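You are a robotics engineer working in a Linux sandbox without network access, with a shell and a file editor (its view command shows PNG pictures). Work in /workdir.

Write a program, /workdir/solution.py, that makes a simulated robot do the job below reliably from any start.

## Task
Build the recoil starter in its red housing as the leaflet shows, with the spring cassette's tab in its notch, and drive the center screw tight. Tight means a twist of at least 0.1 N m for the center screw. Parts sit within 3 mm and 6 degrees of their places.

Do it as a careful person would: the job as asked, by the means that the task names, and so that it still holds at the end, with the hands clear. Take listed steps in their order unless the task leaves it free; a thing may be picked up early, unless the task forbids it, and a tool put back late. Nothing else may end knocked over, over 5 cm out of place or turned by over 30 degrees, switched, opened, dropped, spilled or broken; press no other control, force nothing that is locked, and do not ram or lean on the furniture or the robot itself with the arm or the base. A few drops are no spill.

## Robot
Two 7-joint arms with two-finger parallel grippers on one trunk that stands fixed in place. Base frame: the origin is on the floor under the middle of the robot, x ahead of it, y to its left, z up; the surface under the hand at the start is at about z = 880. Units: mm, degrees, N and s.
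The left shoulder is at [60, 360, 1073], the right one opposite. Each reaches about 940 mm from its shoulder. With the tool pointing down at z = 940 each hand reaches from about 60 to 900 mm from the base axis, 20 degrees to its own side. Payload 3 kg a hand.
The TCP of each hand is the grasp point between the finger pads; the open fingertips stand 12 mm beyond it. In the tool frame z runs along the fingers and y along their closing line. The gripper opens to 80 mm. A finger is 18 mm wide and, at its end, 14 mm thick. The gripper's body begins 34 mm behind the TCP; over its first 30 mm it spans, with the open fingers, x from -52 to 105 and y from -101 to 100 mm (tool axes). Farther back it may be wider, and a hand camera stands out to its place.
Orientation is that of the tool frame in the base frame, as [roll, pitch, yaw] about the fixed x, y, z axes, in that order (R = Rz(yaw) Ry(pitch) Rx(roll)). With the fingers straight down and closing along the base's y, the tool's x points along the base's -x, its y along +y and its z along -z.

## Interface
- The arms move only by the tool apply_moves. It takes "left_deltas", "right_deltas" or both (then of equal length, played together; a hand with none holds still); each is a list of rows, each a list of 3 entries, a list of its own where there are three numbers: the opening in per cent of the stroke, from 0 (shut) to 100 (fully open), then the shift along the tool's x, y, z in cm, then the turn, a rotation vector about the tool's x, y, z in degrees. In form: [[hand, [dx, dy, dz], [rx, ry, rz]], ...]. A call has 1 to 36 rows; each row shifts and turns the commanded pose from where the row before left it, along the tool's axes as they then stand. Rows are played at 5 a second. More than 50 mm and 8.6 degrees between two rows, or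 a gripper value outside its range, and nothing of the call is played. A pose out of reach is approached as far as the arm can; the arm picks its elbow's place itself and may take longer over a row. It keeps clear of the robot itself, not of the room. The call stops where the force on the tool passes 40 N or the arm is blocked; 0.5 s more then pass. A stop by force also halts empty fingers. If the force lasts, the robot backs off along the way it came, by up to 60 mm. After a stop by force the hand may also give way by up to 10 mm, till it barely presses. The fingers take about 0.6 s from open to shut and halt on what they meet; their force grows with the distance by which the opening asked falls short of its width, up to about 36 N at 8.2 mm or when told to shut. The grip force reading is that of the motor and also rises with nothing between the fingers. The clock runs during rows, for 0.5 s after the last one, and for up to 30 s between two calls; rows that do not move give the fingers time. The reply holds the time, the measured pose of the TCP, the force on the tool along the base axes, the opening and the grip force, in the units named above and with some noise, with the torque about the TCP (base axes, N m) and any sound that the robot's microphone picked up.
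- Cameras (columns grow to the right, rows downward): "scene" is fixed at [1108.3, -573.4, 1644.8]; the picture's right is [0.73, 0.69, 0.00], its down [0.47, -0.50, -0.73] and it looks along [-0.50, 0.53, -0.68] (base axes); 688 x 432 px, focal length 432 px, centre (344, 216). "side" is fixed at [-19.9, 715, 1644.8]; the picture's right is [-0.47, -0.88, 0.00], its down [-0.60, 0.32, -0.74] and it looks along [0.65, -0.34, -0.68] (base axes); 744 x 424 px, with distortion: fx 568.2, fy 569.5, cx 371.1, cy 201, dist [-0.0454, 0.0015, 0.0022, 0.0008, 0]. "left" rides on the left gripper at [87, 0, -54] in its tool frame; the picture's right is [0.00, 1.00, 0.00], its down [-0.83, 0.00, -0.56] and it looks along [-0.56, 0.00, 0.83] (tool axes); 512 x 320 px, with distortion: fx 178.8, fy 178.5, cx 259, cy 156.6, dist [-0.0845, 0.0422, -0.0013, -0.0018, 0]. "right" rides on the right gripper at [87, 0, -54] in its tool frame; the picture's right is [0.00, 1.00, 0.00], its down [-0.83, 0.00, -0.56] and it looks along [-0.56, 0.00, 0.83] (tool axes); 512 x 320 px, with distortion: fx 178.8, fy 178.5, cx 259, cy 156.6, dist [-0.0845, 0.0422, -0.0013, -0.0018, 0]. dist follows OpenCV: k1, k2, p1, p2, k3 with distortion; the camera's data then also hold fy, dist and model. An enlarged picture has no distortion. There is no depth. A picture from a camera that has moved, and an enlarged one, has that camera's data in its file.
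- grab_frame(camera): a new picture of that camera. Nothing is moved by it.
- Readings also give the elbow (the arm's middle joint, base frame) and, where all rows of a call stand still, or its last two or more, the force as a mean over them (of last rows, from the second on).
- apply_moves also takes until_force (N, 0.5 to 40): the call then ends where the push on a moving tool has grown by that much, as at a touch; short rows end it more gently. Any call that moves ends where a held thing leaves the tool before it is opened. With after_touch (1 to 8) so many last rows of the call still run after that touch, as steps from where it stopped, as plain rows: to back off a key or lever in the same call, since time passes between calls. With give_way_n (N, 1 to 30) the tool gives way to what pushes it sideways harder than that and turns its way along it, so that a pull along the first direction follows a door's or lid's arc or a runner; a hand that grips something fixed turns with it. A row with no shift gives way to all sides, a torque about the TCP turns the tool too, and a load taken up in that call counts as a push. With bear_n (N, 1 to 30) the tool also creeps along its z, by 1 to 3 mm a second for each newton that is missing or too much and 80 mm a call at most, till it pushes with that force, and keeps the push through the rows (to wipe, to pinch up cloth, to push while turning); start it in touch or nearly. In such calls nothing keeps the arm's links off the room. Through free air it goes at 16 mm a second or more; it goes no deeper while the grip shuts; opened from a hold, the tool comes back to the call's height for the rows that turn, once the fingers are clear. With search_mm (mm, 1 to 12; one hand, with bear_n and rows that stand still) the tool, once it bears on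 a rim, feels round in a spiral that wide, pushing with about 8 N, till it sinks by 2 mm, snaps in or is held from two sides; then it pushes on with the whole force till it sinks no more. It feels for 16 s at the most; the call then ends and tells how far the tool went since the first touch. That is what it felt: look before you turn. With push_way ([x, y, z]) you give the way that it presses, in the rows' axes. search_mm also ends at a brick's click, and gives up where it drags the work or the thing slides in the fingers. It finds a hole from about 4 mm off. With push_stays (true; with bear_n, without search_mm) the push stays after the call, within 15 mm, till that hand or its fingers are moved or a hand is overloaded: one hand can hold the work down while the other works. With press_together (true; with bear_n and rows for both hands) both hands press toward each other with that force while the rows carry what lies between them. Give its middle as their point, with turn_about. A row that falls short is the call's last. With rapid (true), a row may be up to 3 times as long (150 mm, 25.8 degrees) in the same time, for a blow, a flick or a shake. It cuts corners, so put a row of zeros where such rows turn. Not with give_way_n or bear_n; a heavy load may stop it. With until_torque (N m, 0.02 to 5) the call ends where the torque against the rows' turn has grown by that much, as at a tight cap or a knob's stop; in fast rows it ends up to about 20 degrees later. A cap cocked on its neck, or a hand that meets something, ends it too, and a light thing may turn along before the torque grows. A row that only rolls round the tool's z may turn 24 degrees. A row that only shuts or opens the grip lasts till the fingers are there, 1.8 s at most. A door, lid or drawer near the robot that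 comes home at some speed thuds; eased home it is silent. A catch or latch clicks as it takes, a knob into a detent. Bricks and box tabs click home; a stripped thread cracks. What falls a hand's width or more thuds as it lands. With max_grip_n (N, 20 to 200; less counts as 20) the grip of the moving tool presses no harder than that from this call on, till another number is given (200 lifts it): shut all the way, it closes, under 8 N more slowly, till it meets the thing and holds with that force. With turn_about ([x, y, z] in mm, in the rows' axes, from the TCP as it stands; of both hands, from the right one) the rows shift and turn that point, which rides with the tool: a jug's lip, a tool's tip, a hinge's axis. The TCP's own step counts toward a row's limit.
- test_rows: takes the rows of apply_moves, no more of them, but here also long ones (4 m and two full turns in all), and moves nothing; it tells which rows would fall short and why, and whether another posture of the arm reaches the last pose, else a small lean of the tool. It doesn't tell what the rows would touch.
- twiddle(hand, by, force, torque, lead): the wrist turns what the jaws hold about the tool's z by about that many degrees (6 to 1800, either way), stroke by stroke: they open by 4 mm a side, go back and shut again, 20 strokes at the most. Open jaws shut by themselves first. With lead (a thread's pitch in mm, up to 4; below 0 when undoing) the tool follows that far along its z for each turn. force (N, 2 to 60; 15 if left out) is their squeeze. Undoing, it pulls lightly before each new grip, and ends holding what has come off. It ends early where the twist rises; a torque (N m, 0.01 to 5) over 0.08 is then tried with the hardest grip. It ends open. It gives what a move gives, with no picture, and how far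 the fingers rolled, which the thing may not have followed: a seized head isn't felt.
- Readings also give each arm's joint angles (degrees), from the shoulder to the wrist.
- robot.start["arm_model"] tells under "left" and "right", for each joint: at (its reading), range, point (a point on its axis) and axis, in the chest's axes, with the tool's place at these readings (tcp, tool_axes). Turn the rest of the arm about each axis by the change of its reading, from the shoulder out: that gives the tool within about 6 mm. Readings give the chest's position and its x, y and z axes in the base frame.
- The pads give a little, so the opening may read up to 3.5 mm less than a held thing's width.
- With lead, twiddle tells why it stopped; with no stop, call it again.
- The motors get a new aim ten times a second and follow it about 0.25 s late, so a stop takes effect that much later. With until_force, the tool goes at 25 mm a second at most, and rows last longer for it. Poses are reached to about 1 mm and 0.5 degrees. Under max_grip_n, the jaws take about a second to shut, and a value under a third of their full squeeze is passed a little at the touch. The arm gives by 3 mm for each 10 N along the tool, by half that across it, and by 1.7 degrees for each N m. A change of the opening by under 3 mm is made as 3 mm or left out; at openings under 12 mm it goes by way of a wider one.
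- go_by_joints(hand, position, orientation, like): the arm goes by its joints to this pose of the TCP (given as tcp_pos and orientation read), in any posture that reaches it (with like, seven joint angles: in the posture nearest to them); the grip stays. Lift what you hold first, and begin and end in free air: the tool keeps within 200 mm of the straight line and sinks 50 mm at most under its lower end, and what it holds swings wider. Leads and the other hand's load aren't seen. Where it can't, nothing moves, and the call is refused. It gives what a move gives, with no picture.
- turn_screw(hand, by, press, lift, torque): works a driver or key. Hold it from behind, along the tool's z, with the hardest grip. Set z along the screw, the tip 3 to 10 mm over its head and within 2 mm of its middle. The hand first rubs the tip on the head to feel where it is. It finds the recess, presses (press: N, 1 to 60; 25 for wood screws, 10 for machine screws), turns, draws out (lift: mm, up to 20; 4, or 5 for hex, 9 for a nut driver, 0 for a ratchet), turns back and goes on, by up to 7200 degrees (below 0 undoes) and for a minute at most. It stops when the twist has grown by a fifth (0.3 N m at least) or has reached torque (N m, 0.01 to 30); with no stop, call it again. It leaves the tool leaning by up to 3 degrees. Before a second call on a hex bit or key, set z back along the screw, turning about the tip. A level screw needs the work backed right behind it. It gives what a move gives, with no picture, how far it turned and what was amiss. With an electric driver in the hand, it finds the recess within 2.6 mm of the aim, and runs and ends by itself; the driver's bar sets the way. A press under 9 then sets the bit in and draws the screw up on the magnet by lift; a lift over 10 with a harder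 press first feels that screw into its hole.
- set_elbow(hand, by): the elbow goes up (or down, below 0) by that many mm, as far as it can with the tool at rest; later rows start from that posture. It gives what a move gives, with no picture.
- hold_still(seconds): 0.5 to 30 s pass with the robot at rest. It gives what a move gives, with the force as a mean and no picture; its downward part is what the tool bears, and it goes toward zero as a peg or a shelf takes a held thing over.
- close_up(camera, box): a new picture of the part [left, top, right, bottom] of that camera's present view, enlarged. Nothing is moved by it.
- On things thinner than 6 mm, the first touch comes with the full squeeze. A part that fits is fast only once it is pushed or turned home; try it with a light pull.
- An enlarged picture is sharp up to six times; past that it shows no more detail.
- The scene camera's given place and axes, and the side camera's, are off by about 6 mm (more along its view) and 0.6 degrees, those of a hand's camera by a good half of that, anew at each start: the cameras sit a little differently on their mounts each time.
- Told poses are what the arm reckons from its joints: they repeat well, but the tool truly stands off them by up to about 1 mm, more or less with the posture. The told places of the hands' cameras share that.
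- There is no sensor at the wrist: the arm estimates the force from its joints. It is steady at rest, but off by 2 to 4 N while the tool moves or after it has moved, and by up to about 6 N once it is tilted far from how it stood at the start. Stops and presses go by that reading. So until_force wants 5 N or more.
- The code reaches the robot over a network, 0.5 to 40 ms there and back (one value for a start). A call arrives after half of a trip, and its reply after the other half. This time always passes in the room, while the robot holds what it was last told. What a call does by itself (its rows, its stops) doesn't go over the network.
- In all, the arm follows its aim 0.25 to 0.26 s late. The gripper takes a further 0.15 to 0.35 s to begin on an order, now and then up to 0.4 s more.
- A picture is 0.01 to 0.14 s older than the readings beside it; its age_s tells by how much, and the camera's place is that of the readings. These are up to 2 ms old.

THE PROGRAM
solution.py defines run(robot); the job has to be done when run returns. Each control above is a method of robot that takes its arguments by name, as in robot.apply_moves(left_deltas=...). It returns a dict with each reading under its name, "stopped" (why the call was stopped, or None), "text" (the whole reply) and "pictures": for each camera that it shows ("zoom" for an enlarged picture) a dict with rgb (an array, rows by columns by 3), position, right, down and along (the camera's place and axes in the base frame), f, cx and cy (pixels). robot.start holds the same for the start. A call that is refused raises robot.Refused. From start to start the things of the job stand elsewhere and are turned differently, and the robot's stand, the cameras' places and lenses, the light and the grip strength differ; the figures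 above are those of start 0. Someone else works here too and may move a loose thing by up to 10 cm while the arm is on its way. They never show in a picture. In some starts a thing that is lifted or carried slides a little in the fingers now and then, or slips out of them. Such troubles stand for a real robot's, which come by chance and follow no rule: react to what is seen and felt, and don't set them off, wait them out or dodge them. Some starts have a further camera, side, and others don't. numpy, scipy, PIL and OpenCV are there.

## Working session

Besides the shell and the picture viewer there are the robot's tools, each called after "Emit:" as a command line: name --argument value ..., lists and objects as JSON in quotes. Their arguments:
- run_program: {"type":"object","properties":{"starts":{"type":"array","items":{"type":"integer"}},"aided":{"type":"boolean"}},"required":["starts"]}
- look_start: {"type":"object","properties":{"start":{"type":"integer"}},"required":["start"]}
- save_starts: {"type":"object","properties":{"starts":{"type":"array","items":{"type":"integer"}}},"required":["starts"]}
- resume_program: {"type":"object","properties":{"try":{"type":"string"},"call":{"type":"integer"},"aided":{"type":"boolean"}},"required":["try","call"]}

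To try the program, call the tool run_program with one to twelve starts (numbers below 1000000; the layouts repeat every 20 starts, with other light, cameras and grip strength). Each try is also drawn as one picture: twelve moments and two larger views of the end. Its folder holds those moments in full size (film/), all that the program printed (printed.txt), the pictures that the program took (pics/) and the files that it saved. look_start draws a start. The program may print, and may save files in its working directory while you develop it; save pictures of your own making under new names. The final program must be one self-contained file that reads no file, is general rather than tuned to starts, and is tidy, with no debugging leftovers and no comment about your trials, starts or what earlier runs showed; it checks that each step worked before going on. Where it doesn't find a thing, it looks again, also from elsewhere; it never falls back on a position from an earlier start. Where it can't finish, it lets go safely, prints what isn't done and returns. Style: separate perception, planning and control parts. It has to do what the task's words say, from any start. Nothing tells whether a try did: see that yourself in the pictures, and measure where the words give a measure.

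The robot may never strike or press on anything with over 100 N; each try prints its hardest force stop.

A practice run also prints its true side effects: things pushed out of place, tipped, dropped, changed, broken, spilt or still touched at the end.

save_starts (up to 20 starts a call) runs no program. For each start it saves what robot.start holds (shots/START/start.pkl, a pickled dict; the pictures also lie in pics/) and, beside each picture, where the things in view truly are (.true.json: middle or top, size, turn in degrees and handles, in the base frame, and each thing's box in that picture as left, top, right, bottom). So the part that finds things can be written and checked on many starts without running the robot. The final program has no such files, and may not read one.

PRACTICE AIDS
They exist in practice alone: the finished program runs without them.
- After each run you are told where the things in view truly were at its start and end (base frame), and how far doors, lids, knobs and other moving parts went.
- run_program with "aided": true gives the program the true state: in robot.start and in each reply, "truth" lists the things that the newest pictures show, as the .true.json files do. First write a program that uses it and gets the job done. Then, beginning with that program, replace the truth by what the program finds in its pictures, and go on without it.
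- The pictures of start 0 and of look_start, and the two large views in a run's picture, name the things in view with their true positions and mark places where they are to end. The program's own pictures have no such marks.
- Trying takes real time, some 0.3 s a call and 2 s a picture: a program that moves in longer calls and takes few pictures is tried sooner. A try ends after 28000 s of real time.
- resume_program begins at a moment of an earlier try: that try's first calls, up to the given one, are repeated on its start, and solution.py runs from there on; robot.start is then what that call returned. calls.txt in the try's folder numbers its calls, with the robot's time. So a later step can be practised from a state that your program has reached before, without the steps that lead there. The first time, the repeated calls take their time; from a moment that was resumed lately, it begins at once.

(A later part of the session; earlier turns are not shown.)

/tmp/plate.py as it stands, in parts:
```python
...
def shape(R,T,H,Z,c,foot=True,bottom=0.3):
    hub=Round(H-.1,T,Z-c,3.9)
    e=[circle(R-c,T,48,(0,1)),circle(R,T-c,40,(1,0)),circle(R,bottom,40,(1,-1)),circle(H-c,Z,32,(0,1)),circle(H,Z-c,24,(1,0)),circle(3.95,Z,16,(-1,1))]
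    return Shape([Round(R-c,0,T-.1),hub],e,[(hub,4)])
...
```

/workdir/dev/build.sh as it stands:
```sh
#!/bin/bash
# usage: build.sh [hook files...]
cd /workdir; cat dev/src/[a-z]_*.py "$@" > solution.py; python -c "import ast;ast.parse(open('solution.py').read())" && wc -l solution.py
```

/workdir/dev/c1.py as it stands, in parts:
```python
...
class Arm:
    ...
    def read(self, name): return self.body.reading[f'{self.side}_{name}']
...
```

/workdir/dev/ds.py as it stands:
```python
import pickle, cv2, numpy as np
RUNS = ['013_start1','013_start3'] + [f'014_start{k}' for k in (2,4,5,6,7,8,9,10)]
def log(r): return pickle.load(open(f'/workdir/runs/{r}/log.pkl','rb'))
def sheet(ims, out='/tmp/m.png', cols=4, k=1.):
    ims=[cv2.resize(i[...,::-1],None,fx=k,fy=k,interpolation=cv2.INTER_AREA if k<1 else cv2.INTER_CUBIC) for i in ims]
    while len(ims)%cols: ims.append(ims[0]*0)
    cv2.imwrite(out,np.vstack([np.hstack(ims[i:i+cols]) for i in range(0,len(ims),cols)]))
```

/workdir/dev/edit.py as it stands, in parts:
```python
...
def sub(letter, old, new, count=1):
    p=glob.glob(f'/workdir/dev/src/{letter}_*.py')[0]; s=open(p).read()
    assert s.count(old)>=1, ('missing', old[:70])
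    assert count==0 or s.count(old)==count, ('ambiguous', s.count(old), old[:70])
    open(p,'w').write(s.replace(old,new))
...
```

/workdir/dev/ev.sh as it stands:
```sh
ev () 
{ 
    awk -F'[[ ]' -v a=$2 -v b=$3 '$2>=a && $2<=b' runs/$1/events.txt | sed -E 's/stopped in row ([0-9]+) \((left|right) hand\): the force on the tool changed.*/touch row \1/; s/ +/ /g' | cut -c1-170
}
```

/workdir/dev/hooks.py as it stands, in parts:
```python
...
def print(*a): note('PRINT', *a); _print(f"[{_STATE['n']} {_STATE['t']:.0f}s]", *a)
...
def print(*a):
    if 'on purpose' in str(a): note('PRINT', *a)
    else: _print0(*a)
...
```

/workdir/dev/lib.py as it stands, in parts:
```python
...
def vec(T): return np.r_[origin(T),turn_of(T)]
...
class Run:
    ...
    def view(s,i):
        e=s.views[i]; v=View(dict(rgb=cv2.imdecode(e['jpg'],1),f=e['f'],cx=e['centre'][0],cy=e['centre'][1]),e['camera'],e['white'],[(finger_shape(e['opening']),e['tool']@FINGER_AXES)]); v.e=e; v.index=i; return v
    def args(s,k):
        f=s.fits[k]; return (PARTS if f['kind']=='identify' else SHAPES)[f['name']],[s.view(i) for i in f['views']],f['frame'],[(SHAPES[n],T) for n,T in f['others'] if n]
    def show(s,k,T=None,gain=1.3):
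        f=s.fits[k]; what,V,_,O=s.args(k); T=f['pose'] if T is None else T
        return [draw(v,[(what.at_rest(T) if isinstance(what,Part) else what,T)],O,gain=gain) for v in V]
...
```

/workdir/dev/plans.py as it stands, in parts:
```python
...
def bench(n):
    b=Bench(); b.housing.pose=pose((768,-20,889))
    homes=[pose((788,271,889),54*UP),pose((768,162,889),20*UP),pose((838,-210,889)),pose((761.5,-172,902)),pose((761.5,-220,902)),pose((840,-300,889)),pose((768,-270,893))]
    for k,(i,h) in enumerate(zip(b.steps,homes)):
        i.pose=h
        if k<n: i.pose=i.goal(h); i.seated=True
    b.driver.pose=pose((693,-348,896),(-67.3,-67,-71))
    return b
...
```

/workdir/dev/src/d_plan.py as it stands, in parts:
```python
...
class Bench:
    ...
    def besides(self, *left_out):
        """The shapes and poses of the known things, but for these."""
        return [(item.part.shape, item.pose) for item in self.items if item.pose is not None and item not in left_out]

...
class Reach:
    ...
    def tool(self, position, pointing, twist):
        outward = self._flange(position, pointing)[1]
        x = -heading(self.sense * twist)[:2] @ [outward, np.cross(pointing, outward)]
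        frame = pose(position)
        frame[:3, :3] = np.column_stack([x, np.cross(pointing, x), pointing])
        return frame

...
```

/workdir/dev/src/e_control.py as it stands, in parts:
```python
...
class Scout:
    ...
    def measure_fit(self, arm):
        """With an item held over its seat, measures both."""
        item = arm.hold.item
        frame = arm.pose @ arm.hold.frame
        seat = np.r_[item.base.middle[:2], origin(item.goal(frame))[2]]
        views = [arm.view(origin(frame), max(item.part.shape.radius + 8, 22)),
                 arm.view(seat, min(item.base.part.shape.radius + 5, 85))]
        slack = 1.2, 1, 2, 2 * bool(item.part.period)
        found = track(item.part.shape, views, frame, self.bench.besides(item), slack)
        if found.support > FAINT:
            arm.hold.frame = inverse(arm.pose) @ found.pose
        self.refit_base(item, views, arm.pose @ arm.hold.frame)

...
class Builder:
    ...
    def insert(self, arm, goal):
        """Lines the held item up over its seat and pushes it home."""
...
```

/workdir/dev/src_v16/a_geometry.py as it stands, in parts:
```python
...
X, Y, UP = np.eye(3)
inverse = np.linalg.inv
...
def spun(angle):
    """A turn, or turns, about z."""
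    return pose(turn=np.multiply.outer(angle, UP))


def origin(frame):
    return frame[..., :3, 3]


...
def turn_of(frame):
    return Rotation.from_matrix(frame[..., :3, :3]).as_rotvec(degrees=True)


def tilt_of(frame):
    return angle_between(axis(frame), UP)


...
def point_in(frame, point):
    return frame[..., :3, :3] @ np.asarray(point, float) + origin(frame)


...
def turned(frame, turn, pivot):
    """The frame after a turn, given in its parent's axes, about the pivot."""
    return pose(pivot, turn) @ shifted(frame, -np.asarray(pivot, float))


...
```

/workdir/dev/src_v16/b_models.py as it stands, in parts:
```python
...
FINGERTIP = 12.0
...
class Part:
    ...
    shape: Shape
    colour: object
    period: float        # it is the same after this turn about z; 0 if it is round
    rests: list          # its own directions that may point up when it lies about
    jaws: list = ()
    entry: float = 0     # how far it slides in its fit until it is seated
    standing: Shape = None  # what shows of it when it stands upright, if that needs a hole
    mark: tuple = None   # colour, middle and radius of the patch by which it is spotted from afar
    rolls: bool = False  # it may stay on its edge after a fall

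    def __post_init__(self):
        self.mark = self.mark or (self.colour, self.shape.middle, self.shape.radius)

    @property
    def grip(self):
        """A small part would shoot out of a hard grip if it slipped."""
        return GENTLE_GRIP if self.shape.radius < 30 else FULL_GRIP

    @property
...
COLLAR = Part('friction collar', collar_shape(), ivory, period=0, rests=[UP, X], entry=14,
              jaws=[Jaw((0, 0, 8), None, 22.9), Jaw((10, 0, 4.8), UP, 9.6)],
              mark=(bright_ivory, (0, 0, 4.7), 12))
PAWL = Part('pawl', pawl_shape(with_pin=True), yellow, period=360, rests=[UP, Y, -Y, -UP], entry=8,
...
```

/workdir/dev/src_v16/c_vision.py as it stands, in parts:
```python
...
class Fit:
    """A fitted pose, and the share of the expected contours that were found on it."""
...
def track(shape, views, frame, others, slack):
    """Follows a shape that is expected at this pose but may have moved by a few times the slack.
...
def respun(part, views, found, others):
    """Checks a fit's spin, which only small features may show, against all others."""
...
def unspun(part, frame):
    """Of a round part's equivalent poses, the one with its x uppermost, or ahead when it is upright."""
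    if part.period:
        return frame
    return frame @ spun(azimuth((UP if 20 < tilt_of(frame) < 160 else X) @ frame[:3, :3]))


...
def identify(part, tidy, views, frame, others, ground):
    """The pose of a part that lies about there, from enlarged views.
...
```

```bash
cd /workdir; . dev/ev.sh; ev 073_start190 145 200 | grep -v "guess\|align" | head -40; cat dev/lib.py | head -60; cat > /tmp/v.py <<'EOF'
__name__='x'; exec(open('/workdir/dev/lib.py').read())
ims=[]
for name in ('073_start191','073_start194'):
    r=Run(name)
    for f in r.fits:
        if f['name'] in ('friction collar','friction plate') and f['caller'] in ('close_on','measure_fit','inspect'):
            v=r.view(f['views'][0]); ims.append(v.rgb.astype(np.uint8))
sheet(ims[:12],cols=3)
EOF
OMP_NUM_THREADS=1 python /tmp/v.py
```

```text
[145 210s] grip 22.4 18.4
[146 212s] TAKEN friction collar right [14. 60. -7. 47. 6. 73. 9.] tilt 0.0
[150 216s] #25 track friction collar measure_fit sup 0.67 [772.1, -21.6, 944.8, -0.4, 0.5, -44.8] d [ 3.4 -0.7 -1.4 -0.3 0.5 0. ] 0.2s
[150 216s] #26 track housing refit_base sup 0.88 [769.2, -19.1, 888.5, 0.0, 0.1, 0.0] d [ 0.4 0.9 0.1 0. 0.1 -0. ] 0.4s
[156 222s] settled [-0.1 -0. 0. ] [-0.1 0.2 0.1]
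[158 227s] INSERTED friction collar [ 1.3 -0.5 -0.3] [2.7, -2.1, 0.4]
[166 235s] #29 track friction collar inspect sup 0.64 [768.9, -19.0, 931.3, -11.0, -19.6, -44.8] d [ -1.6 0.6 5.2 -17.1 -13.7 -0.6] 0.3s
[166 235s] SITS friction collar False [-0.3, -0.1, 4.9, -2.5, -21.8, -0.0]
[166 235s] PRINT Trying again: the friction collar does not sit in its place.
[172 240s] #30 track rim follow_board sup 0.73 [768.2, -21.2, 887.1, -0.1, 0.2, 0.3] d [-0.4 -0.8 -1.4 -0.1 0.2 0.1] 0.2s
[178 244s] #33 track rope reel inspect sup 0.88 [768.5, -21.5, 902.2, 0.1, -0.1, -179.8] d [0. 0. 0. 0. 0. 0.] 0.5s
[178 244s] SITS rope reel True [-0.2, 0.3, 0.1, -0.1, 0.3, -0.1]
[182 249s] #34 identify friction collar examine sup 0.60 [768.5, -19.9, 930.7, -10.7, -23.0, -48.9] d [ 0.5 1. 0.7 -0.3 -3.9 -4. ] 4.1s
[182 249s] SITS friction collar False [-0.8, 0.9, 5.6, 0.2, -24.7, -0.0]
[186 257s] #35 identify friction collar examine sup 0.60 [766.3, -16.7, 939.1, 145.3, -80.4, 30.0] d [ -2.2 3.2 8.4 95.4 -130.3 71.6] 2.9s
[186 257s] DELIVERY friction collar ('left', 22.9, [2.7, -0.0, 0.5, -31.3, 0.0, 177.3], 'cost', 16.7, 'goal', [543.2, -0.1, 1010.7, 61.9, -61.9, 73.7], 'twist', np.float6
[189 268s] #36 track friction collar close_on sup 0.62 [767.0, -17.3, 939.0, 145.5, -80.5, 30.0] d [ 0.7 -0.6 -0.1 0.1 -0.1 0.1] 0.1s
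[191 271s] settled [0. 0.2 0.1] [ 0.1 0.2 -0.1]
[194 275s] grip 22.1 17.9
[195 277s] TAKEN friction collar left [ 23. 60. 12. 43. -9. 75. -27.] tilt 157.0
import sys, os, pickle, glob
os.chdir('/workdir'); sys.path.insert(0,'/workdir/dev')
for _f in sorted(glob.glob('dev/src/[a-z]_*.py')): exec(compile(open(_f).read(),_f,'exec'))
from ds import RUNS, log, sheet
np.set_printoptions(suppress=True, linewidth=190, precision=2)
_a=np.degrees(np.arcsin(.5628)); _r=np.radians(_a)
MOUNT=np.eye(4); MOUNT[:3,3]=[86.6,0,-53.6]; MOUNT[:3,:3]=np.array([[0,1,0],[-np.cos(_r),0,-np.sin(_r)],[-np.sin(_r),0,np.cos(_r)]]).T
def draw(view, items, others=(), k=1., gain=1.):
    im=cv2.resize(np.clip(view.rgb*gain,0,255).astype(np.uint8),None,fx=k,fy=k,interpolation=cv2.INTER_CUBIC)
    for shape,frame in items:
        p,_=visible_contours(shape,frame,view,others)
        for u in view.pixels(placed(frame,p)): cv2.circle(im,tuple(int(a) for a in np.clip((u*k-.5)*16,-1e5,1e5)),14,(0,255,0),-1,cv2.LINE_AA,4)
    return im
def vec(T): return np.r_[origin(T),turn_of(T)]
def calib(L,h):
    E=[e for e in L if e['tag']=='finger' and e['hand']==h]
    S=[(finger_shape(e['last'][h+'_opening']),View(e['pic'],MOUNT)) for e in E]
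    g=np.arange(-10,10.1,1); F=pose(np.array(list(itertools.product(g,g,g))))@FINGER_AXES
    sc=sum(likeness(s,F,v,1,None,2) for s,v in S)/3; T=F[sc.argmax()]
    f=fit(S,T,[5,5,5,.35,.35,.35],pivot=point_in(inverse(T),origin(MOUNT)),reaches=(1,.6,.4,.3,.3))
    mount=FINGER_AXES@inverse(f.pose)@MOUNT
    s,v=S[2]; p=np.array([[sg*(9+11.8),z,8.74] for sg in(-1,1) for z in range(-3,8)])
    white=np.median(v.lookup(cv2.GaussianBlur(v.rgb,(0,0),2),v.pixels(placed(f.pose,p))),0)+8
    return mount,white
def tool_of(e): return camera_pose(e['pic'])@inverse(MOUNT)
def mkview(e,cal):
    h=e['hand']; T=tool_of(e); v=View(e['pic'],T@cal[h][0],cal[h][1],[(finger_shape(e['last'][h+'_opening']),T@FINGER_AXES)]); v.tool=T; v.e=e; return v
def rect(v,c,z,half,n=600,gain=1):
    g=np.linspace(-half,half,n); Yy,Xx=np.meshgrid(g,g)
    uv=v.pixels(np.stack([c[0]-Xx,c[1]-Yy,0*Xx+z],-1)).astype(np.float32)-.5
    return np.clip(cv2.remap(v.rgb,uv,None,cv2.INTER_CUBIC)*gain,0,255).astype(np.uint8)
SHAPES={p.name+k:s for p in (HOUSING,CASSETTE,REEL,COLLAR,PAWL,PLATE,SCREW,DRIVER) for s,k in ((p.shape,''),(p.standing,'*')) if s}
SHAPES['rim']=RIM
PARTS={p.name:p for p in (HOUSING,CASSETTE,REEL,COLLAR,PAWL,PLATE,SCREW,DRIVER)}
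class Run:
    def __init__(s,name):
        s.name=name; d=pickle.load(open(f'runs/{name}/log.pkl','rb')); s.views,s.fits=d['views'],d['fits']
    def view(s,i):
        e=s.views[i]; v=View(dict(rgb=cv2.imdecode(e['jpg'],1),f=e['f'],cx=e['centre'][0],cy=e['centre'][1]),e['camera'],e['white'],[(finger_shape(e['opening']),e['tool']@FINGER_AXES)]); v.e=e; v.index=i; return v
    def args(s,k):
        f=s.fits[k]; return (PARTS if f['kind']=='identify' else SHAPES)[f['name']],[s.view(i) for i in f['views']],f['frame'],[(SHAPES[n],T) for n,T in f['others'] if n]
    def show(s,k,T=None,gain=1.3):
        f=s.fits[k]; what,V,_,O=s.args(k); T=f['pose'] if T is None else T
        return [draw(v,[(what.at_rest(T) if isinstance(what,Part) else what,T)],O,gain=gain) for v in V]
def truth(e,name): return [(t['centre'],t['yaw'],t['tilt']) for t in e['truth'] or [] if name in t['name']]
```

View /tmp/m.png

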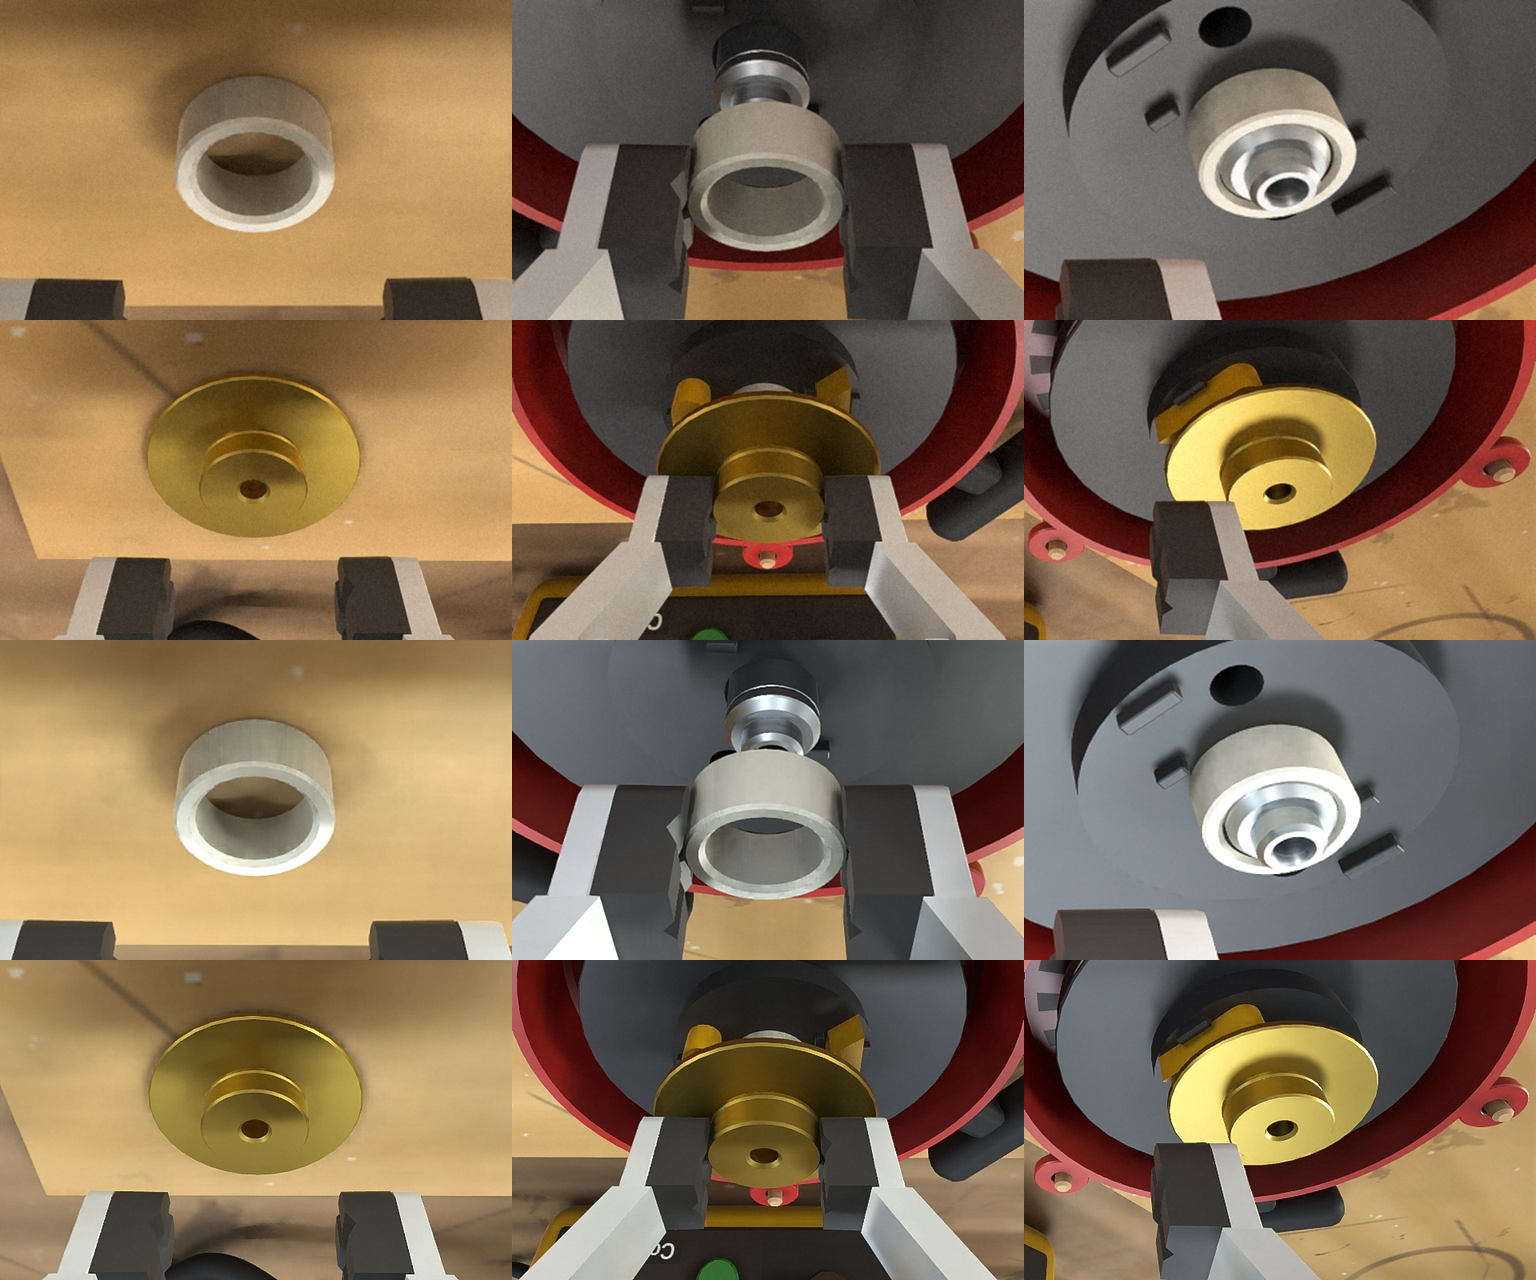

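```bash
cd /workdir; sed -n 215,429p dev/src/c_vision.py; grep -n "def collar_shape" -A10 dev/src/b_models.py
```

```text
def calibrate(pictures, openings, told_mount):
    """A hand camera's true pose on the tool and its white, from pictures of the fingers."""
    sights = [(finger_shape(opening), View(picture, told_mount)) for picture, opening in zip(pictures, openings)]
    frames = pose(lattice(*[np.arange(-12, 13)] * 3)) @ FINGER_AXES
    frame = frames[np.argmax(sum(likeness(shape, frames, view, 1, stride=2) for shape, view in sights))]
    found = fit(sights, frame, [5, 5, 5, 0.35, 0.35, 0.35], [], (1, 0.6, 0.4, 0.3, 0.3),
                point_in(inverse(frame), origin(told_mount)))
    view, backs = sights[-1][1], lattice(np.array([-1, 1]) * (openings[-1] / 2 + 11.8), range(-3, 8), (8.7,))
    white = np.median(view.lookup(view.rgb, view.pixels(placed(found.pose, backs))), 0) + 8
    return FINGER_AXES @ inverse(found.pose) @ told_mount, white, found.support


def peaks(mass, radius):
    """The pixels at which a patch map is higher than within this radius, highest first."""
    rows, columns = np.nonzero((mass > 0.05) & (mass >= cv2.dilate(mass, np.ones((int(radius) * 2 + 1,) * 2))))
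    return np.column_stack([columns, rows])[np.argsort(-mass[rows, columns])] + 0.5


def patches(part, view, level, count):
    """The pixels about which the part's colour gathers at the part's size; in a glare, those where edges do, too."""
    colour, _, radius = part.mark
    size = radius * view.scale(view.on_level(view.size / 2, level))
    coloured, edged = (peaks(view.patch_map(cue, size), 0.8 * size) for cue in (colour, None))
    glare = cv2.GaussianBlur(view.glare_map().astype(np.float32), (0, 0), 2 * size)
    return [*coloured[:count], *edged[view.lookup(glare, edged) > 0.2][:count // 2]]


def postures(part, tidy):
    """The ways the part may lie: the shape that shows, poses with its mark at the origin, and how loose the tilt is.

    A tidy part is level on its first rest.  Else it is on any of them, or leans from there, or has tumbled any way.
    On its edge, it shows its colour only at the top of its rim.
    """
    random, centred, ways = np.random.default_rng(2), pose(-np.asarray(part.mark[1])), []
    for rest in part.rests:
        frame = pose(turn=swing(unit(rest), UP)) @ centred
        alike = part.period == 0 and abs(rest[2]) == 1
        ways.append((part.at_rest(frame), frame[None] if alike else spun(np.arange(0, 360, 5)) @ frame, 0))
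        leans = pose(turn=random.normal(size=(300, 3)) * [18, 18, 0])
        ways.append((part.at_rest(frame), leans @ spun(random.uniform(0, 360, 300)) @ frame, 8))
    if part.rolls:
        yaws, spins = map(spun, random.uniform(0, 360, (2, 1500)))
        on_edge = pose(random.normal(size=(1500, 3)) * [8, 8, 3] - 0.8 * part.mark[2] * UP, 90 * X)
        ways.append((part.shape, yaws @ on_edge @ spins @ centred, 0))
    tumbles = pose(turn=Rotation.from_quat(random.normal(size=(1500, 4))).as_rotvec(degrees=True))
    return ways[:1] if tidy else [*ways, (part.shape, tumbles @ centred, 12)]


def unlikeliness(part, frame, tilt):
    """A thing is taken to lean, and even more to be upside down, only on clear evidence."""
    upside_down = tilt_of(frame) > (100 if all(abs(rest[2]) == 1 for rest in part.rests) else 135)
    return (0.1 if part.shape.radius < 20 else 0.05) * (tilt > 0) + 0.25 * upside_down


def sunk(part, frame, others):
    """The share of the part that would be inside the other things in this pose."""
    return np.mean(gaps(placed(frame, part.at_rest(frame).core), others) < 0)


def oddness(part, frame, things):
    """Grows where the part in this pose would lie inside the things, or where they would not bear it."""
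    if not things:
        return 0.0
    hull = placed(frame, part.shape.hull)
    bearing = hull[gaps(hull, things) < 5] - placed(frame, part.shape.core).mean(0)
    overhang = -np.max(bearing @ heading(np.arange(0, 360, 30)).T, 0, initial=-30).min()
    without_holes = [thing for thing in things if thing[0] in (BOARD, TABLE)]
    overlap = -min(gaps(placed(frame, part.at_rest(frame).hull), things).min(), gaps(hull, without_holes).min())
    return np.clip((overlap - 2) / 30, 0, 0.25) + np.clip((overhang - 5) / 100, 0, 0.1)


def guess(part, tidy, view, table, others, ground):
    """Poses at which a wide view may show the part, each with its likeness, best first."""
    guesses = []
    stray = max(2.0, part.mark[2] / 5)
    twins = [point_in(frame, part.mark[1]) for shape, frame in others if shape is part.shape]
    for pixel in patches(part, view, table + 10, 30 if tidy else 24):
        on_twin = any(length(view.pixels(twin) - pixel) < 0.7 * part.mark[2] * view.scale(twin) for twin in twins)
        if on_twin or tidy and not view.unblocked(view.on_level(pixel[None], table + 10), others):
            continue
        ray = view.on_level(pixel, np.linspace(table + 80, table, 41))
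        beneath = ray[np.argmin(np.r_[view.unblocked(ray, others + ground)[:-1], False]), 2]
        headroom = np.clip(table + 65 - beneath, 1, part.shape.radius)
        lifts = np.arange(-10 * bool(part.standing), headroom, 10) if others else [0]
        found = []
        for shape, frames, tilt in postures(part, tidy):
            heights = beneath - placed(frames, part.shape.hull[::4])[..., 2].min(1)
            frames = np.vstack([shifted(frames, view.on_level(pixel, heights + lift)) for lift in lifts])
            frame, score = climb(shape, frames, [view], [stray, stray, 5, tilt, tilt, 10], part.colour)
            found.append((frame, score - unlikeliness(part, frame, tilt) - 0.15 * (sunk(part, frame, others) > 0.3)))
        guesses.append(max(found, key=lambda pair: pair[1]))
    return sorted(guesses, key=lambda pair: -pair[1])


def refine(shape, views, frame, others, slack):
    """Fits a shape that is near this pose; the slack is for shift, height, tilt and spin."""
    shift, height, tilt, spin = slack
    return fit([(shape, view) for view in views], frame, [shift, shift, height, tilt, tilt, spin], others,
               (1.5, 1.0, 0.6, 0.4), shape.middle)


def track(shape, views, frame, others, slack):
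    """Follows a shape that is expected at this pose but may have moved by a few times the slack.

    A farther pose, and then a spun one, must each be clearly better to be believed.
    """
    shift, height, tilt, spin = slack
    far, _ = climb(shape, frame[None], views, np.array([shift, shift, height, tilt, tilt, spin]) * 1.5)
    straight = moved_to(turned(frame, swing(axis(frame), axis(far)), origin(frame)), origin(far))
    best = refine(shape, views, frame, others, slack)
    for start in (straight, far) if spin else (straight,):
        found = refine(shape, views, start, others, slack)
        best = found if found.support > best.support + 0.04 else best
    return best


def align(views, shape, frame, others, slack=1.5):
    """Moves the cameras of views from one place, so that they show the shape at just this pose.

    Tells whether the shape showed.
    """
    found = track(shape, views, frame, others, (slack, slack, 0.3, 0.5))
    for view in views if found.support > 0.4 else ():
        view.camera = frame @ inverse(found.pose) @ view.camera
    return found.support > 0.4


def respun(part, views, found, others):
    """Checks a fit's spin, which only small features may show, against all others."""
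    if not part.period:
        return found
    shape, pivot = part.at_rest(found.pose), np.asarray(part.mark[1], float)
    frames = found.pose @ pose(pivot) @ spun(np.arange(9, part.period - 8, 1.5)) @ pose(-pivot)
    start = frames[np.argmax(sum(likeness(shape, frames, view, 0.8) for view in views))]
    start, _ = climb(shape, start[None], views, [1.5, 1.5, 1.5, 0, 0, 3], rounds=4, crowd=200)
    other = refine(shape, views, start, others, (2, 2, 0.5, 4))
    gain = np.mean([np.diff(likeness(shape, np.stack([found.pose, other.pose]), view, 0.8)) for view in views])
    return other if other.support + gain > found.support + 0.03 else found


def unspun(part, frame):
    """Of a round part's equivalent poses, the one with its x uppermost, or ahead when it is upright."""
    if part.period:
        return frame
    return frame @ spun(azimuth((UP if 20 < tilt_of(frame) < 160 else X) @ frame[:3, :3]))


def awry(part, frame):
    """By how many degrees the part is off all ways in which it rests on a level top."""
    angles = [angle_between(UP @ unspun(part, frame)[:3, :3], rest) for rest in part.rests]
    return min(angles + [abs(tilt_of(frame) - 90)] * part.rolls)


def triangulated(part, views, mark):
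    """The point near the mark at which the part's colour gathers in all views."""
    colour, _, radius = part.mark
    points = mark + lattice(*[np.arange(-20, 21, 2.5)] * 3)
    masses = [view.lookup(view.patch_map(colour, radius * view.scale(mark)), view.pixels(points)) for view in views]
    return points[np.argmax(np.sum(masses, 0))]


def likeliest(part, tidy, views, frame, others, ground):
    """The best fit of a part, in any posture, near this pose; and its merit."""
    mark = point_in(frame, part.mark[1])
    marks = [*(mark + unit(mark - views[0].eye) * np.linspace(-20, 20, 7)[:, None]), triangulated(part, views, mark)]
    stray = max(2.5, part.mark[2] / 8)
    results = []
    for shape, frames, tilt in postures(part, tidy) + [(part.shape, shifted(frame, -mark)[None], 12)] * (not tidy):
        frames = np.vstack([shifted(frames, point) for point in marks])
        start, score = climb(shape, frames, views, [stray, stray, stray, tilt, tilt, 10], part.colour, 7, 600)
        spin = 5 * (part.period > 0 or tilt_of(start) > 10)
        found = refine(part.at_rest(start), views, start, others, (3, 3, tilt + 0.2, spin))
        drawback = unlikeliness(part, start, tilt) + 2 * oddness(part, found.pose, others + ground)
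        results.append((found, found.support + score - drawback))
    return max(results, key=lambda result: result[1])


def identify(part, tidy, views, frame, others, ground):
    """The pose of a part that lies about there, from enlarged views.

    Half of its support is the likeness, and a part in an odd pose gets less.  The
    arm's own error differs a little from view to view, so each view is judged by itself.
    """
    results = [likeliest(part, tidy, views, frame, others, ground)]
    while len(results) < 3 and results[-1][0].support < 0.7:
        results.append(likeliest(part, tidy, views, results[-1][0].pose, others, ground))
    frame = respun(part, views, max(results, key=lambda result: result[1])[0], others).pose
    shape, marks = part.at_rest(frame), []
    for view in views:
        found = track(shape, [view], frame, others, (1, 1, 0.5, 0.5))
        marks += [found.support, *likeness(shape, found.pose[None], view, 0.35, part.colour)]
    drawback = min(awry(part, frame), 20) / 250 + oddness(part, frame, others + ground)
    drawback += 0.2 * (sunk(part, frame, others) > 0.6)
    return Fit(unspun(part, frame), np.mean(marks) - drawback)


def leaning(part, views, foot):
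    """The best fit of a part that stands on this point and leans any way; half of its support is the likeness."""
    frames = pose(foot) @ pose(turn=lattice(*[np.arange(-26, 27, 2)] * 2, (0,)))
    start, score = climb(part.shape, frames, views, (2, 2, 1, 2, 2, 0), part.colour)
    found = refine(part.shape, views, start, [], (3, 1, 2, 0))
    return Fit(found.pose, (found.support + score) / 2)


def slid_housing(view, frame):
    """About where a wide view shows the housing that may have slid from this pose."""
    return climb(RIM, pose(lattice(*[np.arange(-120, 121, 6)] * 2, (0,))) @ frame, [view], (5, 5, 0, 0, 0, 6), red)[0]


def oriented_housing(views, frame):
    """Of the housing's three like-looking poses, the one with its black pull handle in place."""
    frames = frame @ spun([0, 120, 240])
    dark = sum(view.lookup(view.colour_map(black), view.pixels(placed(frames, PULL_HANDLE))).mean(1) for view in views)
    return frames[np.argmax(dark)]
105:def collar_shape():
106-    tube = Round(11.44, 0, 9.3, 8.59)
107-    edges = [circle(10.94, 9.67, 32), circle(9.13, 9.67, 28, (-1, 1)),
108-             circle(11.44, 0.3, 32, (1, -1)), circle(8.59, 0.3, 24, (-1, -1))]
109-    return Shape([tube], edges, [(tube, 6)])
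110-
111-
112-def pawl_shape(with_pin):
113-    """The origin is where the pin leaves the body; the blade points along x."""
114-    heel, pin = Round(4.6, 0, 9.05), Round(3.5, -6.75, 0)
115-    blade = Prism([(0, -4.6), (24.95, -4.35), (19, 3.5), (0, 4.6)], 0, 9.05)
```

```bash
cd /workdir; sed -n 60,150p dev/src/a_geometry.py; . dev/ev.sh;  ev 073_start190 195 240 | grep -v "guess\|align" | head -30; grep -h "TAKEN friction collar" runs/0[5-7]*/events.txt | awk '{print $NF}' | sort -n | uniq -c
```

```text
def spun(angle):
    """A turn, or turns, about z."""
    return pose(turn=np.multiply.outer(angle, UP))


def origin(frame):
    return frame[..., :3, 3]


def axis(frame):
    return frame[..., :3, 2]


def turn_of(frame):
    return Rotation.from_matrix(frame[..., :3, :3]).as_rotvec(degrees=True)


def tilt_of(frame):
    return angle_between(axis(frame), UP)


def placed(frame, points):
    """Points given in a frame, in the frame's parent."""
    return np.asarray(points) @ np.swapaxes(frame[..., :3, :3], -1, -2) + origin(frame)[..., None, :]


def point_in(frame, point):
    return frame[..., :3, :3] @ np.asarray(point, float) + origin(frame)


def shifted(frame, shift):
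    return pose(shift) @ frame


def moved_to(frame, position):
    return shifted(frame, np.asarray(position, float) - origin(frame))


def turned(frame, turn, pivot):
    """The frame after a turn, given in its parent's axes, about the pivot."""
    return pose(pivot, turn) @ shifted(frame, -np.asarray(pivot, float))


def swing(start, end):
    """The shortest rotation vector that takes one direction to another."""
    return unit(np.cross(start, end) + 1e-9 * X) * angle_between(start, end)[..., None]


def levelled(frame, pivot=(0, 0, 0)):
    """The frame set upright about one of its own points."""
    return turned(frame, swing(axis(frame), UP), point_in(frame, pivot))


def difference(a, b):
    """The distance and the angle between two poses."""
    return length(origin(a) - origin(b)), length(turn_of(inverse(a) @ b))


def between(start, end, step, angle):
    """Poses on the straight way from start to end, less than this step and this angle apart."""
    shift, turn = origin(end) - origin(start), turn_of(inverse(start) @ end)
    count = int(max(length(shift) / step, length(turn) / angle)) + 1
    return [shifted(start @ pose(turn=turn * share), shift * share) for share in np.arange(1, count + 1) / count]


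def pointing_down(position, yaw=0.0, lean=0.0):
    """A tool pose; at yaw 0 the camera is on the -x side, and a lean lowers the camera."""
    return pose(position, np.multiply.outer(yaw, UP)) @ pose(turn=(180 - lean) * Y)


class Solid:
    """An outline in the xy plane, drawn out along z from low to high."""

    def __init__(self, low, high, centre, reach):
        self.low, self.high, self.centre, self.reach = low, high, np.asarray(centre, float), reach

    def inset(self, xy):
        """How far inside the outline the points lie."""
        raise NotImplementedError

    def depth(self, points):
        """How far inside the solid the points lie; below 0 outside."""
        z = points[..., 2]
        return np.minimum(self.inset(points[..., :2]), np.minimum(z - self.low, self.high - z))

    def hides(self, points, eye):
        """Which of the points the solid hides from the eye."""
        rays = eye - points
        climb = np.where(np.abs(rays[:, 2]) < 1e-6, 1e-6, rays[:, 2])
        slab = np.sort(([self.low, self.high] - points[:, 2:]) / climb[:, None], axis=1)
        run = length(rays[:, :2]) + 1e-6
[195 277s] TAKEN friction collar left [ 23. 60. 12. 43. -9. 75. -27.] tilt 157.0
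[203 291s] #37 track friction collar close_on sup 0.85 [544.3, 1.9, 1011.2, 60.4, -61.2, 73.4] d [ 0.7 2. -0.1 -1.2 -0.1 -0.8] 0.1s
[208 296s] settled [0.1 0. 0.1] [0. 0.2 0. ]
[211 300s] grip 21.8 17.5
[214 305s] PASSED right 21.8
[220 317s] #38 track friction collar measure_fit sup 0.89 [768.8, -20.9, 944.0, -0.1, 1.3, -177.9] d [ 0.8 -0. -1.2 0.7 -0.2 0. ] 0.2s
[220 317s] #39 track housing refit_base sup 0.95 [769.0, -20.9, 888.2, -0.0, 0.1, -0.1] d [ 0.8 0.3 1.1 -0. 0.1 -0.4] 0.5s
[224 321s] settled [-0.1 -0. 0.1] [ 0.2 0.2 -0.1]
[225 325s] ! apply_moves ["touch row 14
[226 327s] INSERTED friction collar [-0.1 -1.4 -0.6] [-1.3, -0.3, -0.3]
[234 334s] #42 track friction collar inspect sup 0.86 [768.9, -21.2, 926.0, -0.3, 0.0, -178.0] d [-0. 1.1 0.5 0.1 0.2 -0. ] 0.3s
[234 334s] SITS friction collar True [0.1, 0.3, -0.1, -0.0, -0.1, 0.0]
[240 339s] #45 track rope reel inspect sup 0.88 [769.2, -21.2, 903.2, -0.3, -0.1, 179.9] d [-0.1 -0.1 -0. 0.1 -0.1 -0.3] 0.5s
[240 339s] SITS rope reel True [-0.2, 0.4, 0.1, -0.0, 0.2, -0.0]
    187 0.0
      5 1.0
      1 11.0
      1 18.0
      1 23.0
      1 26.0
      1 28.0
      1 45.0
      1 47.0
      1 89.0
      5 90.0
      1 130.0
      1 157.0
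```

```bash
cd /workdir; cat > /tmp/v.py <<'EOF'
__name__='x'; exec(open('/workdir/dev/lib.py').read())
import re
rows=[]
for d in sorted(glob.glob('runs/06[6-9]*')+glob.glob('runs/07*')):
    if not os.path.exists(d+'/log.pkl'): continue
    ev=open(d+'/events.txt').read()
    ks=[(int(m.group(1)),m.group(2),float(m.group(3))) for m in re.finditer(r'#(\d+) track ([a-z *]+) measure_fit sup ([\d.]+)',ev)]
    rows+=[(os.path.basename(d),)+k for k in ks]
import collections
by=collections.defaultdict(list)
for r in rows: by[r[2]].append(r[3])
for k,v in by.items(): print(k,len(v),np.percentile(v,[0,2,5,10,25,50,90]))
ims=[]
for name,k,part,sup in rows:
    if sup<np.median(by[part])-0.1:
        r=Run(name); shape,V,frame,O=r.args(k); f=r.fits[k]; tool=V[0].e['tool']
        slack=f['args'][0]
        res=[]
        for a in (-30,-20,-10,10,20,30):
            st=turned(frame,a*tool[:3,1],point_in(tool,(0,0,6)))
            g=track(shape,V,st,O,slack); res.append((g.support,a,g.pose))
        s,a,T=max(res,key=lambda x:x[0])
        loc=lambda T: np.r_[(origin(T)-origin(frame))@tool[:3,:3], turn_of(T@inverse(frame))@tool[:3,:3]]
        print(name,k,part,f'{sup:.2f}',loc(f['pose']).round(1),'->',f'{s:.2f}',a,loc(T).round(1),flush=True)
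        if s>sup+0.08 and len(ims)<12: ims+=[r.show(k)[0],r.show(k,T)[0]]
if ims: sheet(ims,cols=4)
EOF
OMP_NUM_THREADS=1 timeout 500 python /tmp/v.py
```

```text
spring cassette 86 [0.74 0.76 0.77 0.8  0.81 0.84 0.88]
rope reel 136 [0.75 0.77 0.78 0.8  0.84 0.88 0.91]
friction collar 87 [0.53 0.56 0.62 0.76 0.81 0.85 0.9 ]
pawl 168 [0.79 0.89 0.9  0.92 0.93 0.95 0.98]
friction plate 82 [0.79 0.83 0.83 0.84 0.86 0.88 0.91]
center screw 81 [0.78 0.8  0.81 0.82 0.86 0.9  0.98]
066_start12 29 friction collar 0.59 [ 0.5 -1.1 -0.5  0.6 -0.3  0. ] -> 0.81 -10 [ 1.4 -1.2 -1.  -1.2 -0.2  0. ]
066_start12 44 pawl 0.79 [ 0.9 -0.8 -0.7 -0.8  0.2 -0.8] -> 0.78 -10 [ 1.1 -0.8 -0.8 -0.9  0.2 -1. ]
066_start9 26 friction collar 0.53 [-1.3 -0.2  0.4  2.5  1.8  0. ] -> 0.77 20 [-0.3  0.8 -0.9 -0.8 -0.1  0.4]
067_start139 25 rope reel 0.75 [-0.6  0.2  0.6 -0.  -0.4  0.2] -> 0.77 10 [-0.7  0.2  0.6 -0.  -0.5  0.2]
067_start142 32 friction collar 0.61 [-3.3  1.   1.  -3.   0.9  0.2] -> 0.82 -10 [-1.3  0.1 -0.8  0.   0.1  0. ]
068_start152 23 rope reel 0.77 [-0.4 -0.1 -0.2 -0.1 -0.6 -0.4] -> 0.78 10 [-0.4 -0.1 -0.2 -0.1 -0.6 -0.4]
069_start156 27 rope reel 0.77 [-0.4 -0.2 -0.5 -0.   0.  -0.1] -> 0.84 10 [-0.8 -0.2 -0.5  0.   0.2  0.2]
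069_start172 19 rope reel 0.75 [-0.6  0.3  0.2 -0.2 -0.9 -0.8] -> 0.75 10 [-0.6  0.3  0.2 -0.2 -0.9 -0.8]
070_start178 29 friction collar 0.63 [ 1.9 -0.4 -0.4 -1.9  2.4  0. ] -> 0.88 -10 [ 0.9 -0.7  0.4  0.  -0.2  0. ]
070_start183 19 rope reel 0.76 [ 0.   0.8 -0.3 -0.2 -0.5 -0.3] -> 0.75 -10 [ 0.1  0.9 -0.4 -0.1 -0.5 -0.2]
072_start93 27 friction collar 0.55 [-4.5 -1.3  2.   1.4  0.4 -0. ] -> 0.76 -10 [-1.6 -0.2 -0.6 -2.1 -0.6 -0.2]
072_start96 34 friction collar 0.69 [-3.4 -0.9  2.2  2.8  5.   0. ] -> 0.90 -10 [-0.3 -1.  -1.3  2.8 -0.2  0.3]
072_start96 36 friction collar 0.57 [ -3.1   0.1   0.    0.  -21.1  -0.8] -> 0.87 -10 [  1.8   0.1  -3.9  -1.9 -19.1  -0.6]
072_start97 55 center screw 0.78 [-0.1  1.   0.2 -4.7  0.1  0. ] -> 0.76 -10 [-0.7  1.   0.6 -5.  -0.1 -0.4]
073_start190 25 friction collar 0.67 [-2.9  1.9  1.3  0.6  0.2  0. ] -> 0.92 20 [ 0.3  0.8 -1.4  3.9  0.  -0.4]
```

```bash
cd /workdir; grep -n "class Fit" -A14 dev/src/c_vision.py; cat > /tmp/ed.py <<'EOF'
import sys; sys.path.insert(0,'/workdir/dev')
from edit import *
sub('c', '''def align(views, shape, frame, others, slack=1.5):
''', '''def track_held(shape, views, frame, tool, others, slack):
    """Follows a shape between the pads of a tool; while it shows weakly, it is also tried as if it had pivoted there."""
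    best, pads = track(shape, views, frame, others, slack), point_in(tool, FINGERTIP / 2 * UP)
    for angle in (-10, 10, -20, 20, -30, 30):
        if best.support < 0.8:
            found = track(shape, views, turned(frame, angle * tool[:3, 1], pads), others, slack)
            best = found if found.support > best.support + 0.04 else best
    return best


def align(views, shape, frame, others, slack=1.5):
''')
sub('c', '"""Follows a shape between the pads of a tool; while it shows weakly, it is also tried as if it had pivoted there."""',
         '"""Follows a shape between a tool\'s pads; while it shows weakly, it is also tried as if it had pivoted there."""')
sub('e', "found = track(item.part.shape, views, frame, self.bench.besides(item), slack)",
         "found = track_held(item.part.shape, views, frame, arm.pose, self.bench.besides(item), slack)")
sub('c', '''    if part.period:
        return frame
    return frame @ spun(''', '''    if part.period:
        return frame
    if part.reversible and tilt_of(frame) > 90:
        frame = turned(frame, 180 * frame[:3, 0], point_in(frame, part.shape.middle))
    return frame @ spun(''')
sub('c', '''    frame = respun(part, views, max(results, key=lambda result: result[1])[0], others).pose
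''', '''    frame = unspun(part, respun(part, views, max(results, key=lambda result: result[1])[0], others).pose)
''')
sub('c', "return Fit(unspun(part, frame), np.mean(marks) - drawback)", "return Fit(frame, np.mean(marks) - drawback)")
sub('b', '''    rolls: bool = False  # it may stay on its edge after a fall
''', '''    rolls: bool = False  # it may stay on its edge after a fall
    reversible: bool = False  # it is the same upside down
''')
sub('b', "mark=(bright_ivory, (0, 0, 4.7), 12))", "mark=(bright_ivory, (0, 0, 4.7), 12), reversible=True)")
EOF
python /tmp/ed.py; awk 'length>120' dev/src/*; cat > /tmp/v.py <<'EOF'
__name__='x'; exec(open('/workdir/dev/lib.py').read())
import re, collections
print(COLLAR.shape.middle)
by=collections.defaultdict(list); rows=[]
for d in sorted(glob.glob('runs/06[6-9]*')+glob.glob('runs/07*')):
    if not os.path.exists(d+'/log.pkl'): continue
    ev=open(d+'/events.txt').read()
    for m in re.finditer(r'#(\d+) track ([a-z *]+) (\w+) sup ([\d.]+)',ev):
        by[m.group(2),m.group(3)].append(float(m.group(4))); rows.append((os.path.basename(d),int(m.group(1)),m.group(2),m.group(3),float(m.group(4))))
for k,v in sorted(by.items()): print(k,len(v),np.percentile(v,[0,2,5,10,25,50,90]))
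for name,k,part,caller,sup in rows:
    if caller=='measure_fit' and sup<0.8 and part!='rope reel':
        r=Run(name); shape,V,frame,O=r.args(k); f=r.fits[k]; tool=V[0].e['tool']
        g=track_held(shape,V,frame,tool,O,f['args'][0])
        loc=lambda T: np.r_[(origin(T)-origin(frame))@tool[:3,:3], turn_of(T@inverse(frame))@tool[:3,:3]]
        if g.support>sup+0.03: print(name,k,part,f'{sup:.2f}',loc(f['pose']).round(1),'->',f'{g.support:.2f}',loc(g.pose).round(1),flush=True)
r=Run('073_start190'); part,V,frame,O=r.args(35); g=identify(part,False,V,frame,O,[]); print(g.support,vec(g.pose),tilt_of(g.pose))
EOF
OMP_NUM_THREADS=1 timeout 500 python /tmp/v.py
```

```text
162:class Fit:
163-    """A fitted pose, and the share of the expected contours that were found on it."""
164-    pose: np.ndarray = field(compare=False)
165-    support: float
166-
167-
168-def visible_contours(shape, frame, view, others):
169-    eye = point_in(inverse(frame), view.eye)
170-    points, tangents, facing = (piece[0] for piece in shape.contours(eye[None]))
171-    points, tangents = points[facing], tangents[facing] @ frame[:3, :3].T
172-    world = placed(frame, points)
173-    keep = view.within(view.pixels(world), 4) & ~shape.hides(points, eye) & view.unblocked(world, others)
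174-    return points[keep], unit(view.pixels(world + 0.1 * tangents) - view.pixels(world))[keep, ::-1] * [1, -1]
175-
176-
[-0.    0.02  4.65]
('center screw', 'close_on') 3 [0.73 0.73 0.73 0.73 0.73 0.74 0.81]
('center screw', 'measure_fit') 81 [0.78 0.8  0.81 0.82 0.86 0.9  0.98]
('center screw*', 'align') 514 [0.61 0.75 0.81 0.83 0.85 0.89 0.94]
('center screw*', 'close_on') 84 [0.72 0.74 0.78 0.81 0.83 0.87 0.92]
('center screw*', 'inspect') 323 [0.55 0.62 0.67 0.7  0.76 0.8  0.86]
('friction collar', 'close_on') 94 [0.02 0.03 0.43 0.78 0.83 0.86 0.89]
('friction collar', 'inspect') 145 [0.64 0.69 0.71 0.73 0.77 0.81 0.87]
('friction collar', 'measure_fit') 87 [0.53 0.56 0.62 0.76 0.81 0.85 0.9 ]
('friction plate', 'align') 514 [0.56 0.62 0.66 0.69 0.74 0.8  0.88]
('friction plate', 'close_on') 96 [0.05 0.16 0.79 0.8  0.84 0.87 0.9 ]
('friction plate', 'inspect') 100 [0.61 0.63 0.65 0.69 0.72 0.75 0.79]
('friction plate', 'measure_fit') 82 [0.79 0.83 0.83 0.84 0.86 0.88 0.91]
('friction plate', 'refit_base') 656 [0.5  0.62 0.66 0.69 0.74 0.8  0.9 ]
('housing', 'align') 2072 [0.43 0.78 0.82 0.85 0.89 0.91 0.95]
('housing', 'refit_base') 391 [0.83 0.86 0.88 0.9  0.92 0.94 0.96]
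('pawl', 'close_on') 45 [0.17 0.7  0.82 0.88 0.92 0.95 0.99]
('pawl', 'measure_fit') 168 [0.79 0.89 0.9  0.92 0.93 0.95 0.98]
('pawl*', 'close_on') 167 [0.92 0.94 0.96 0.97 0.98 0.99 1.  ]
('pawl*', 'inspect') 231 [0.67 0.81 0.87 0.89 0.94 0.97 0.99]
('rim', 'follow_board') 232 [0.62 0.66 0.72 0.77 0.84 0.91 0.95]
('rope reel', 'close_on') 94 [0.82 0.84 0.86 0.88 0.9  0.92 0.94]
('rope reel', 'inspect') 140 [0.61 0.74 0.76 0.78 0.84 0.87 0.9 ]
('rope reel', 'measure_fit') 136 [0.75 0.77 0.78 0.8  0.84 0.88 0.91]
('rope reel', 'refit_base') 399 [0.64 0.72 0.74 0.76 0.79 0.83 0.9 ]
('screwdriver', 'close_on') 167 [0.48 0.66 0.71 0.77 0.82 0.88 0.93]
('screwdriver', 'measure_bit') 234 [0.64 0.68 0.73 0.75 0.79 0.81 0.86]
('spring cassette', 'close_on') 91 [0.19 0.19 0.49 0.75 0.78 0.79 0.84]
('spring cassette', 'inspect') 96 [0.18 0.38 0.71 0.8  0.84 0.87 0.89]
('spring cassette', 'measure_fit') 86 [0.74 0.76 0.77 0.8  0.81 0.84 0.88]
066_start12 29 friction collar 0.59 [ 0.5 -1.1 -0.5  0.6 -0.3  0. ] -> 0.81 [ 1.4 -1.2 -1.  -1.2 -0.2  0. ]
066_start9 26 friction collar 0.53 [-1.3 -0.2  0.4  2.5  1.8  0. ] -> 0.77 [-0.3  0.8 -0.9 -0.8 -0.1  0.4]
067_start142 32 friction collar 0.61 [-3.3  1.   1.  -3.   0.9  0.2] -> 0.82 [-1.3  0.1 -0.8  0.   0.1  0. ]
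067_start147 12 spring cassette 0.75 [-0.6  0.2  0.4 -0.1 -1.1  0.1] -> 0.83 [ 0.7  0.7 -0.5 -0.  -0.6 -0. ]
068_start152 16 spring cassette 0.77 [ 0.2  0.4 -1.  -0.1  0.2 -0.4] -> 0.81 [ 0.3  0.5 -1.3 -0.5  0.1 -0.5]
070_start178 29 friction collar 0.63 [ 1.9 -0.4 -0.4 -1.9  2.4  0. ] -> 0.88 [ 0.9 -0.7  0.4  0.  -0.2  0. ]
072_start93 11 spring cassette 0.76 [ 0.5 -0.8 -0.6 -0.1 -0.3  0. ] -> 0.81 [ 0.5 -1.  -0.4  0.3  0.   0.3]
072_start93 27 friction collar 0.55 [-4.5 -1.3  2.   1.4  0.4 -0. ] -> 0.76 [-1.6 -0.2 -0.6 -2.1 -0.6 -0.2]
072_start96 34 friction collar 0.69 [-3.4 -0.9  2.2  2.8  5.   0. ] -> 0.90 [-0.3 -1.  -1.3  2.8 -0.2  0.3]
072_start96 36 friction collar 0.57 [ -3.1   0.1   0.    0.  -21.1  -0.8] -> 0.87 [  1.8   0.1  -3.9  -1.9 -19.1  -0.6]
073_start190 25 friction collar 0.67 [-2.9  1.9  1.3  0.6  0.2  0. ] -> 0.92 [ 0.1  0.8 -1.2  4.  -0.1 -0.3]
0.570452925589169 [768.27 -19.89 930.55 -11.76 -21.26 -57.09] 23.289222975431155
```

```bash
cd /workdir; cp -r dev/src dev/src_v17; dev/build.sh dev/hooks.py; df -h /workdir | tail -1
```

```text
2627 solution.py
/dev/vda        252G   24G   58G  29% /
```

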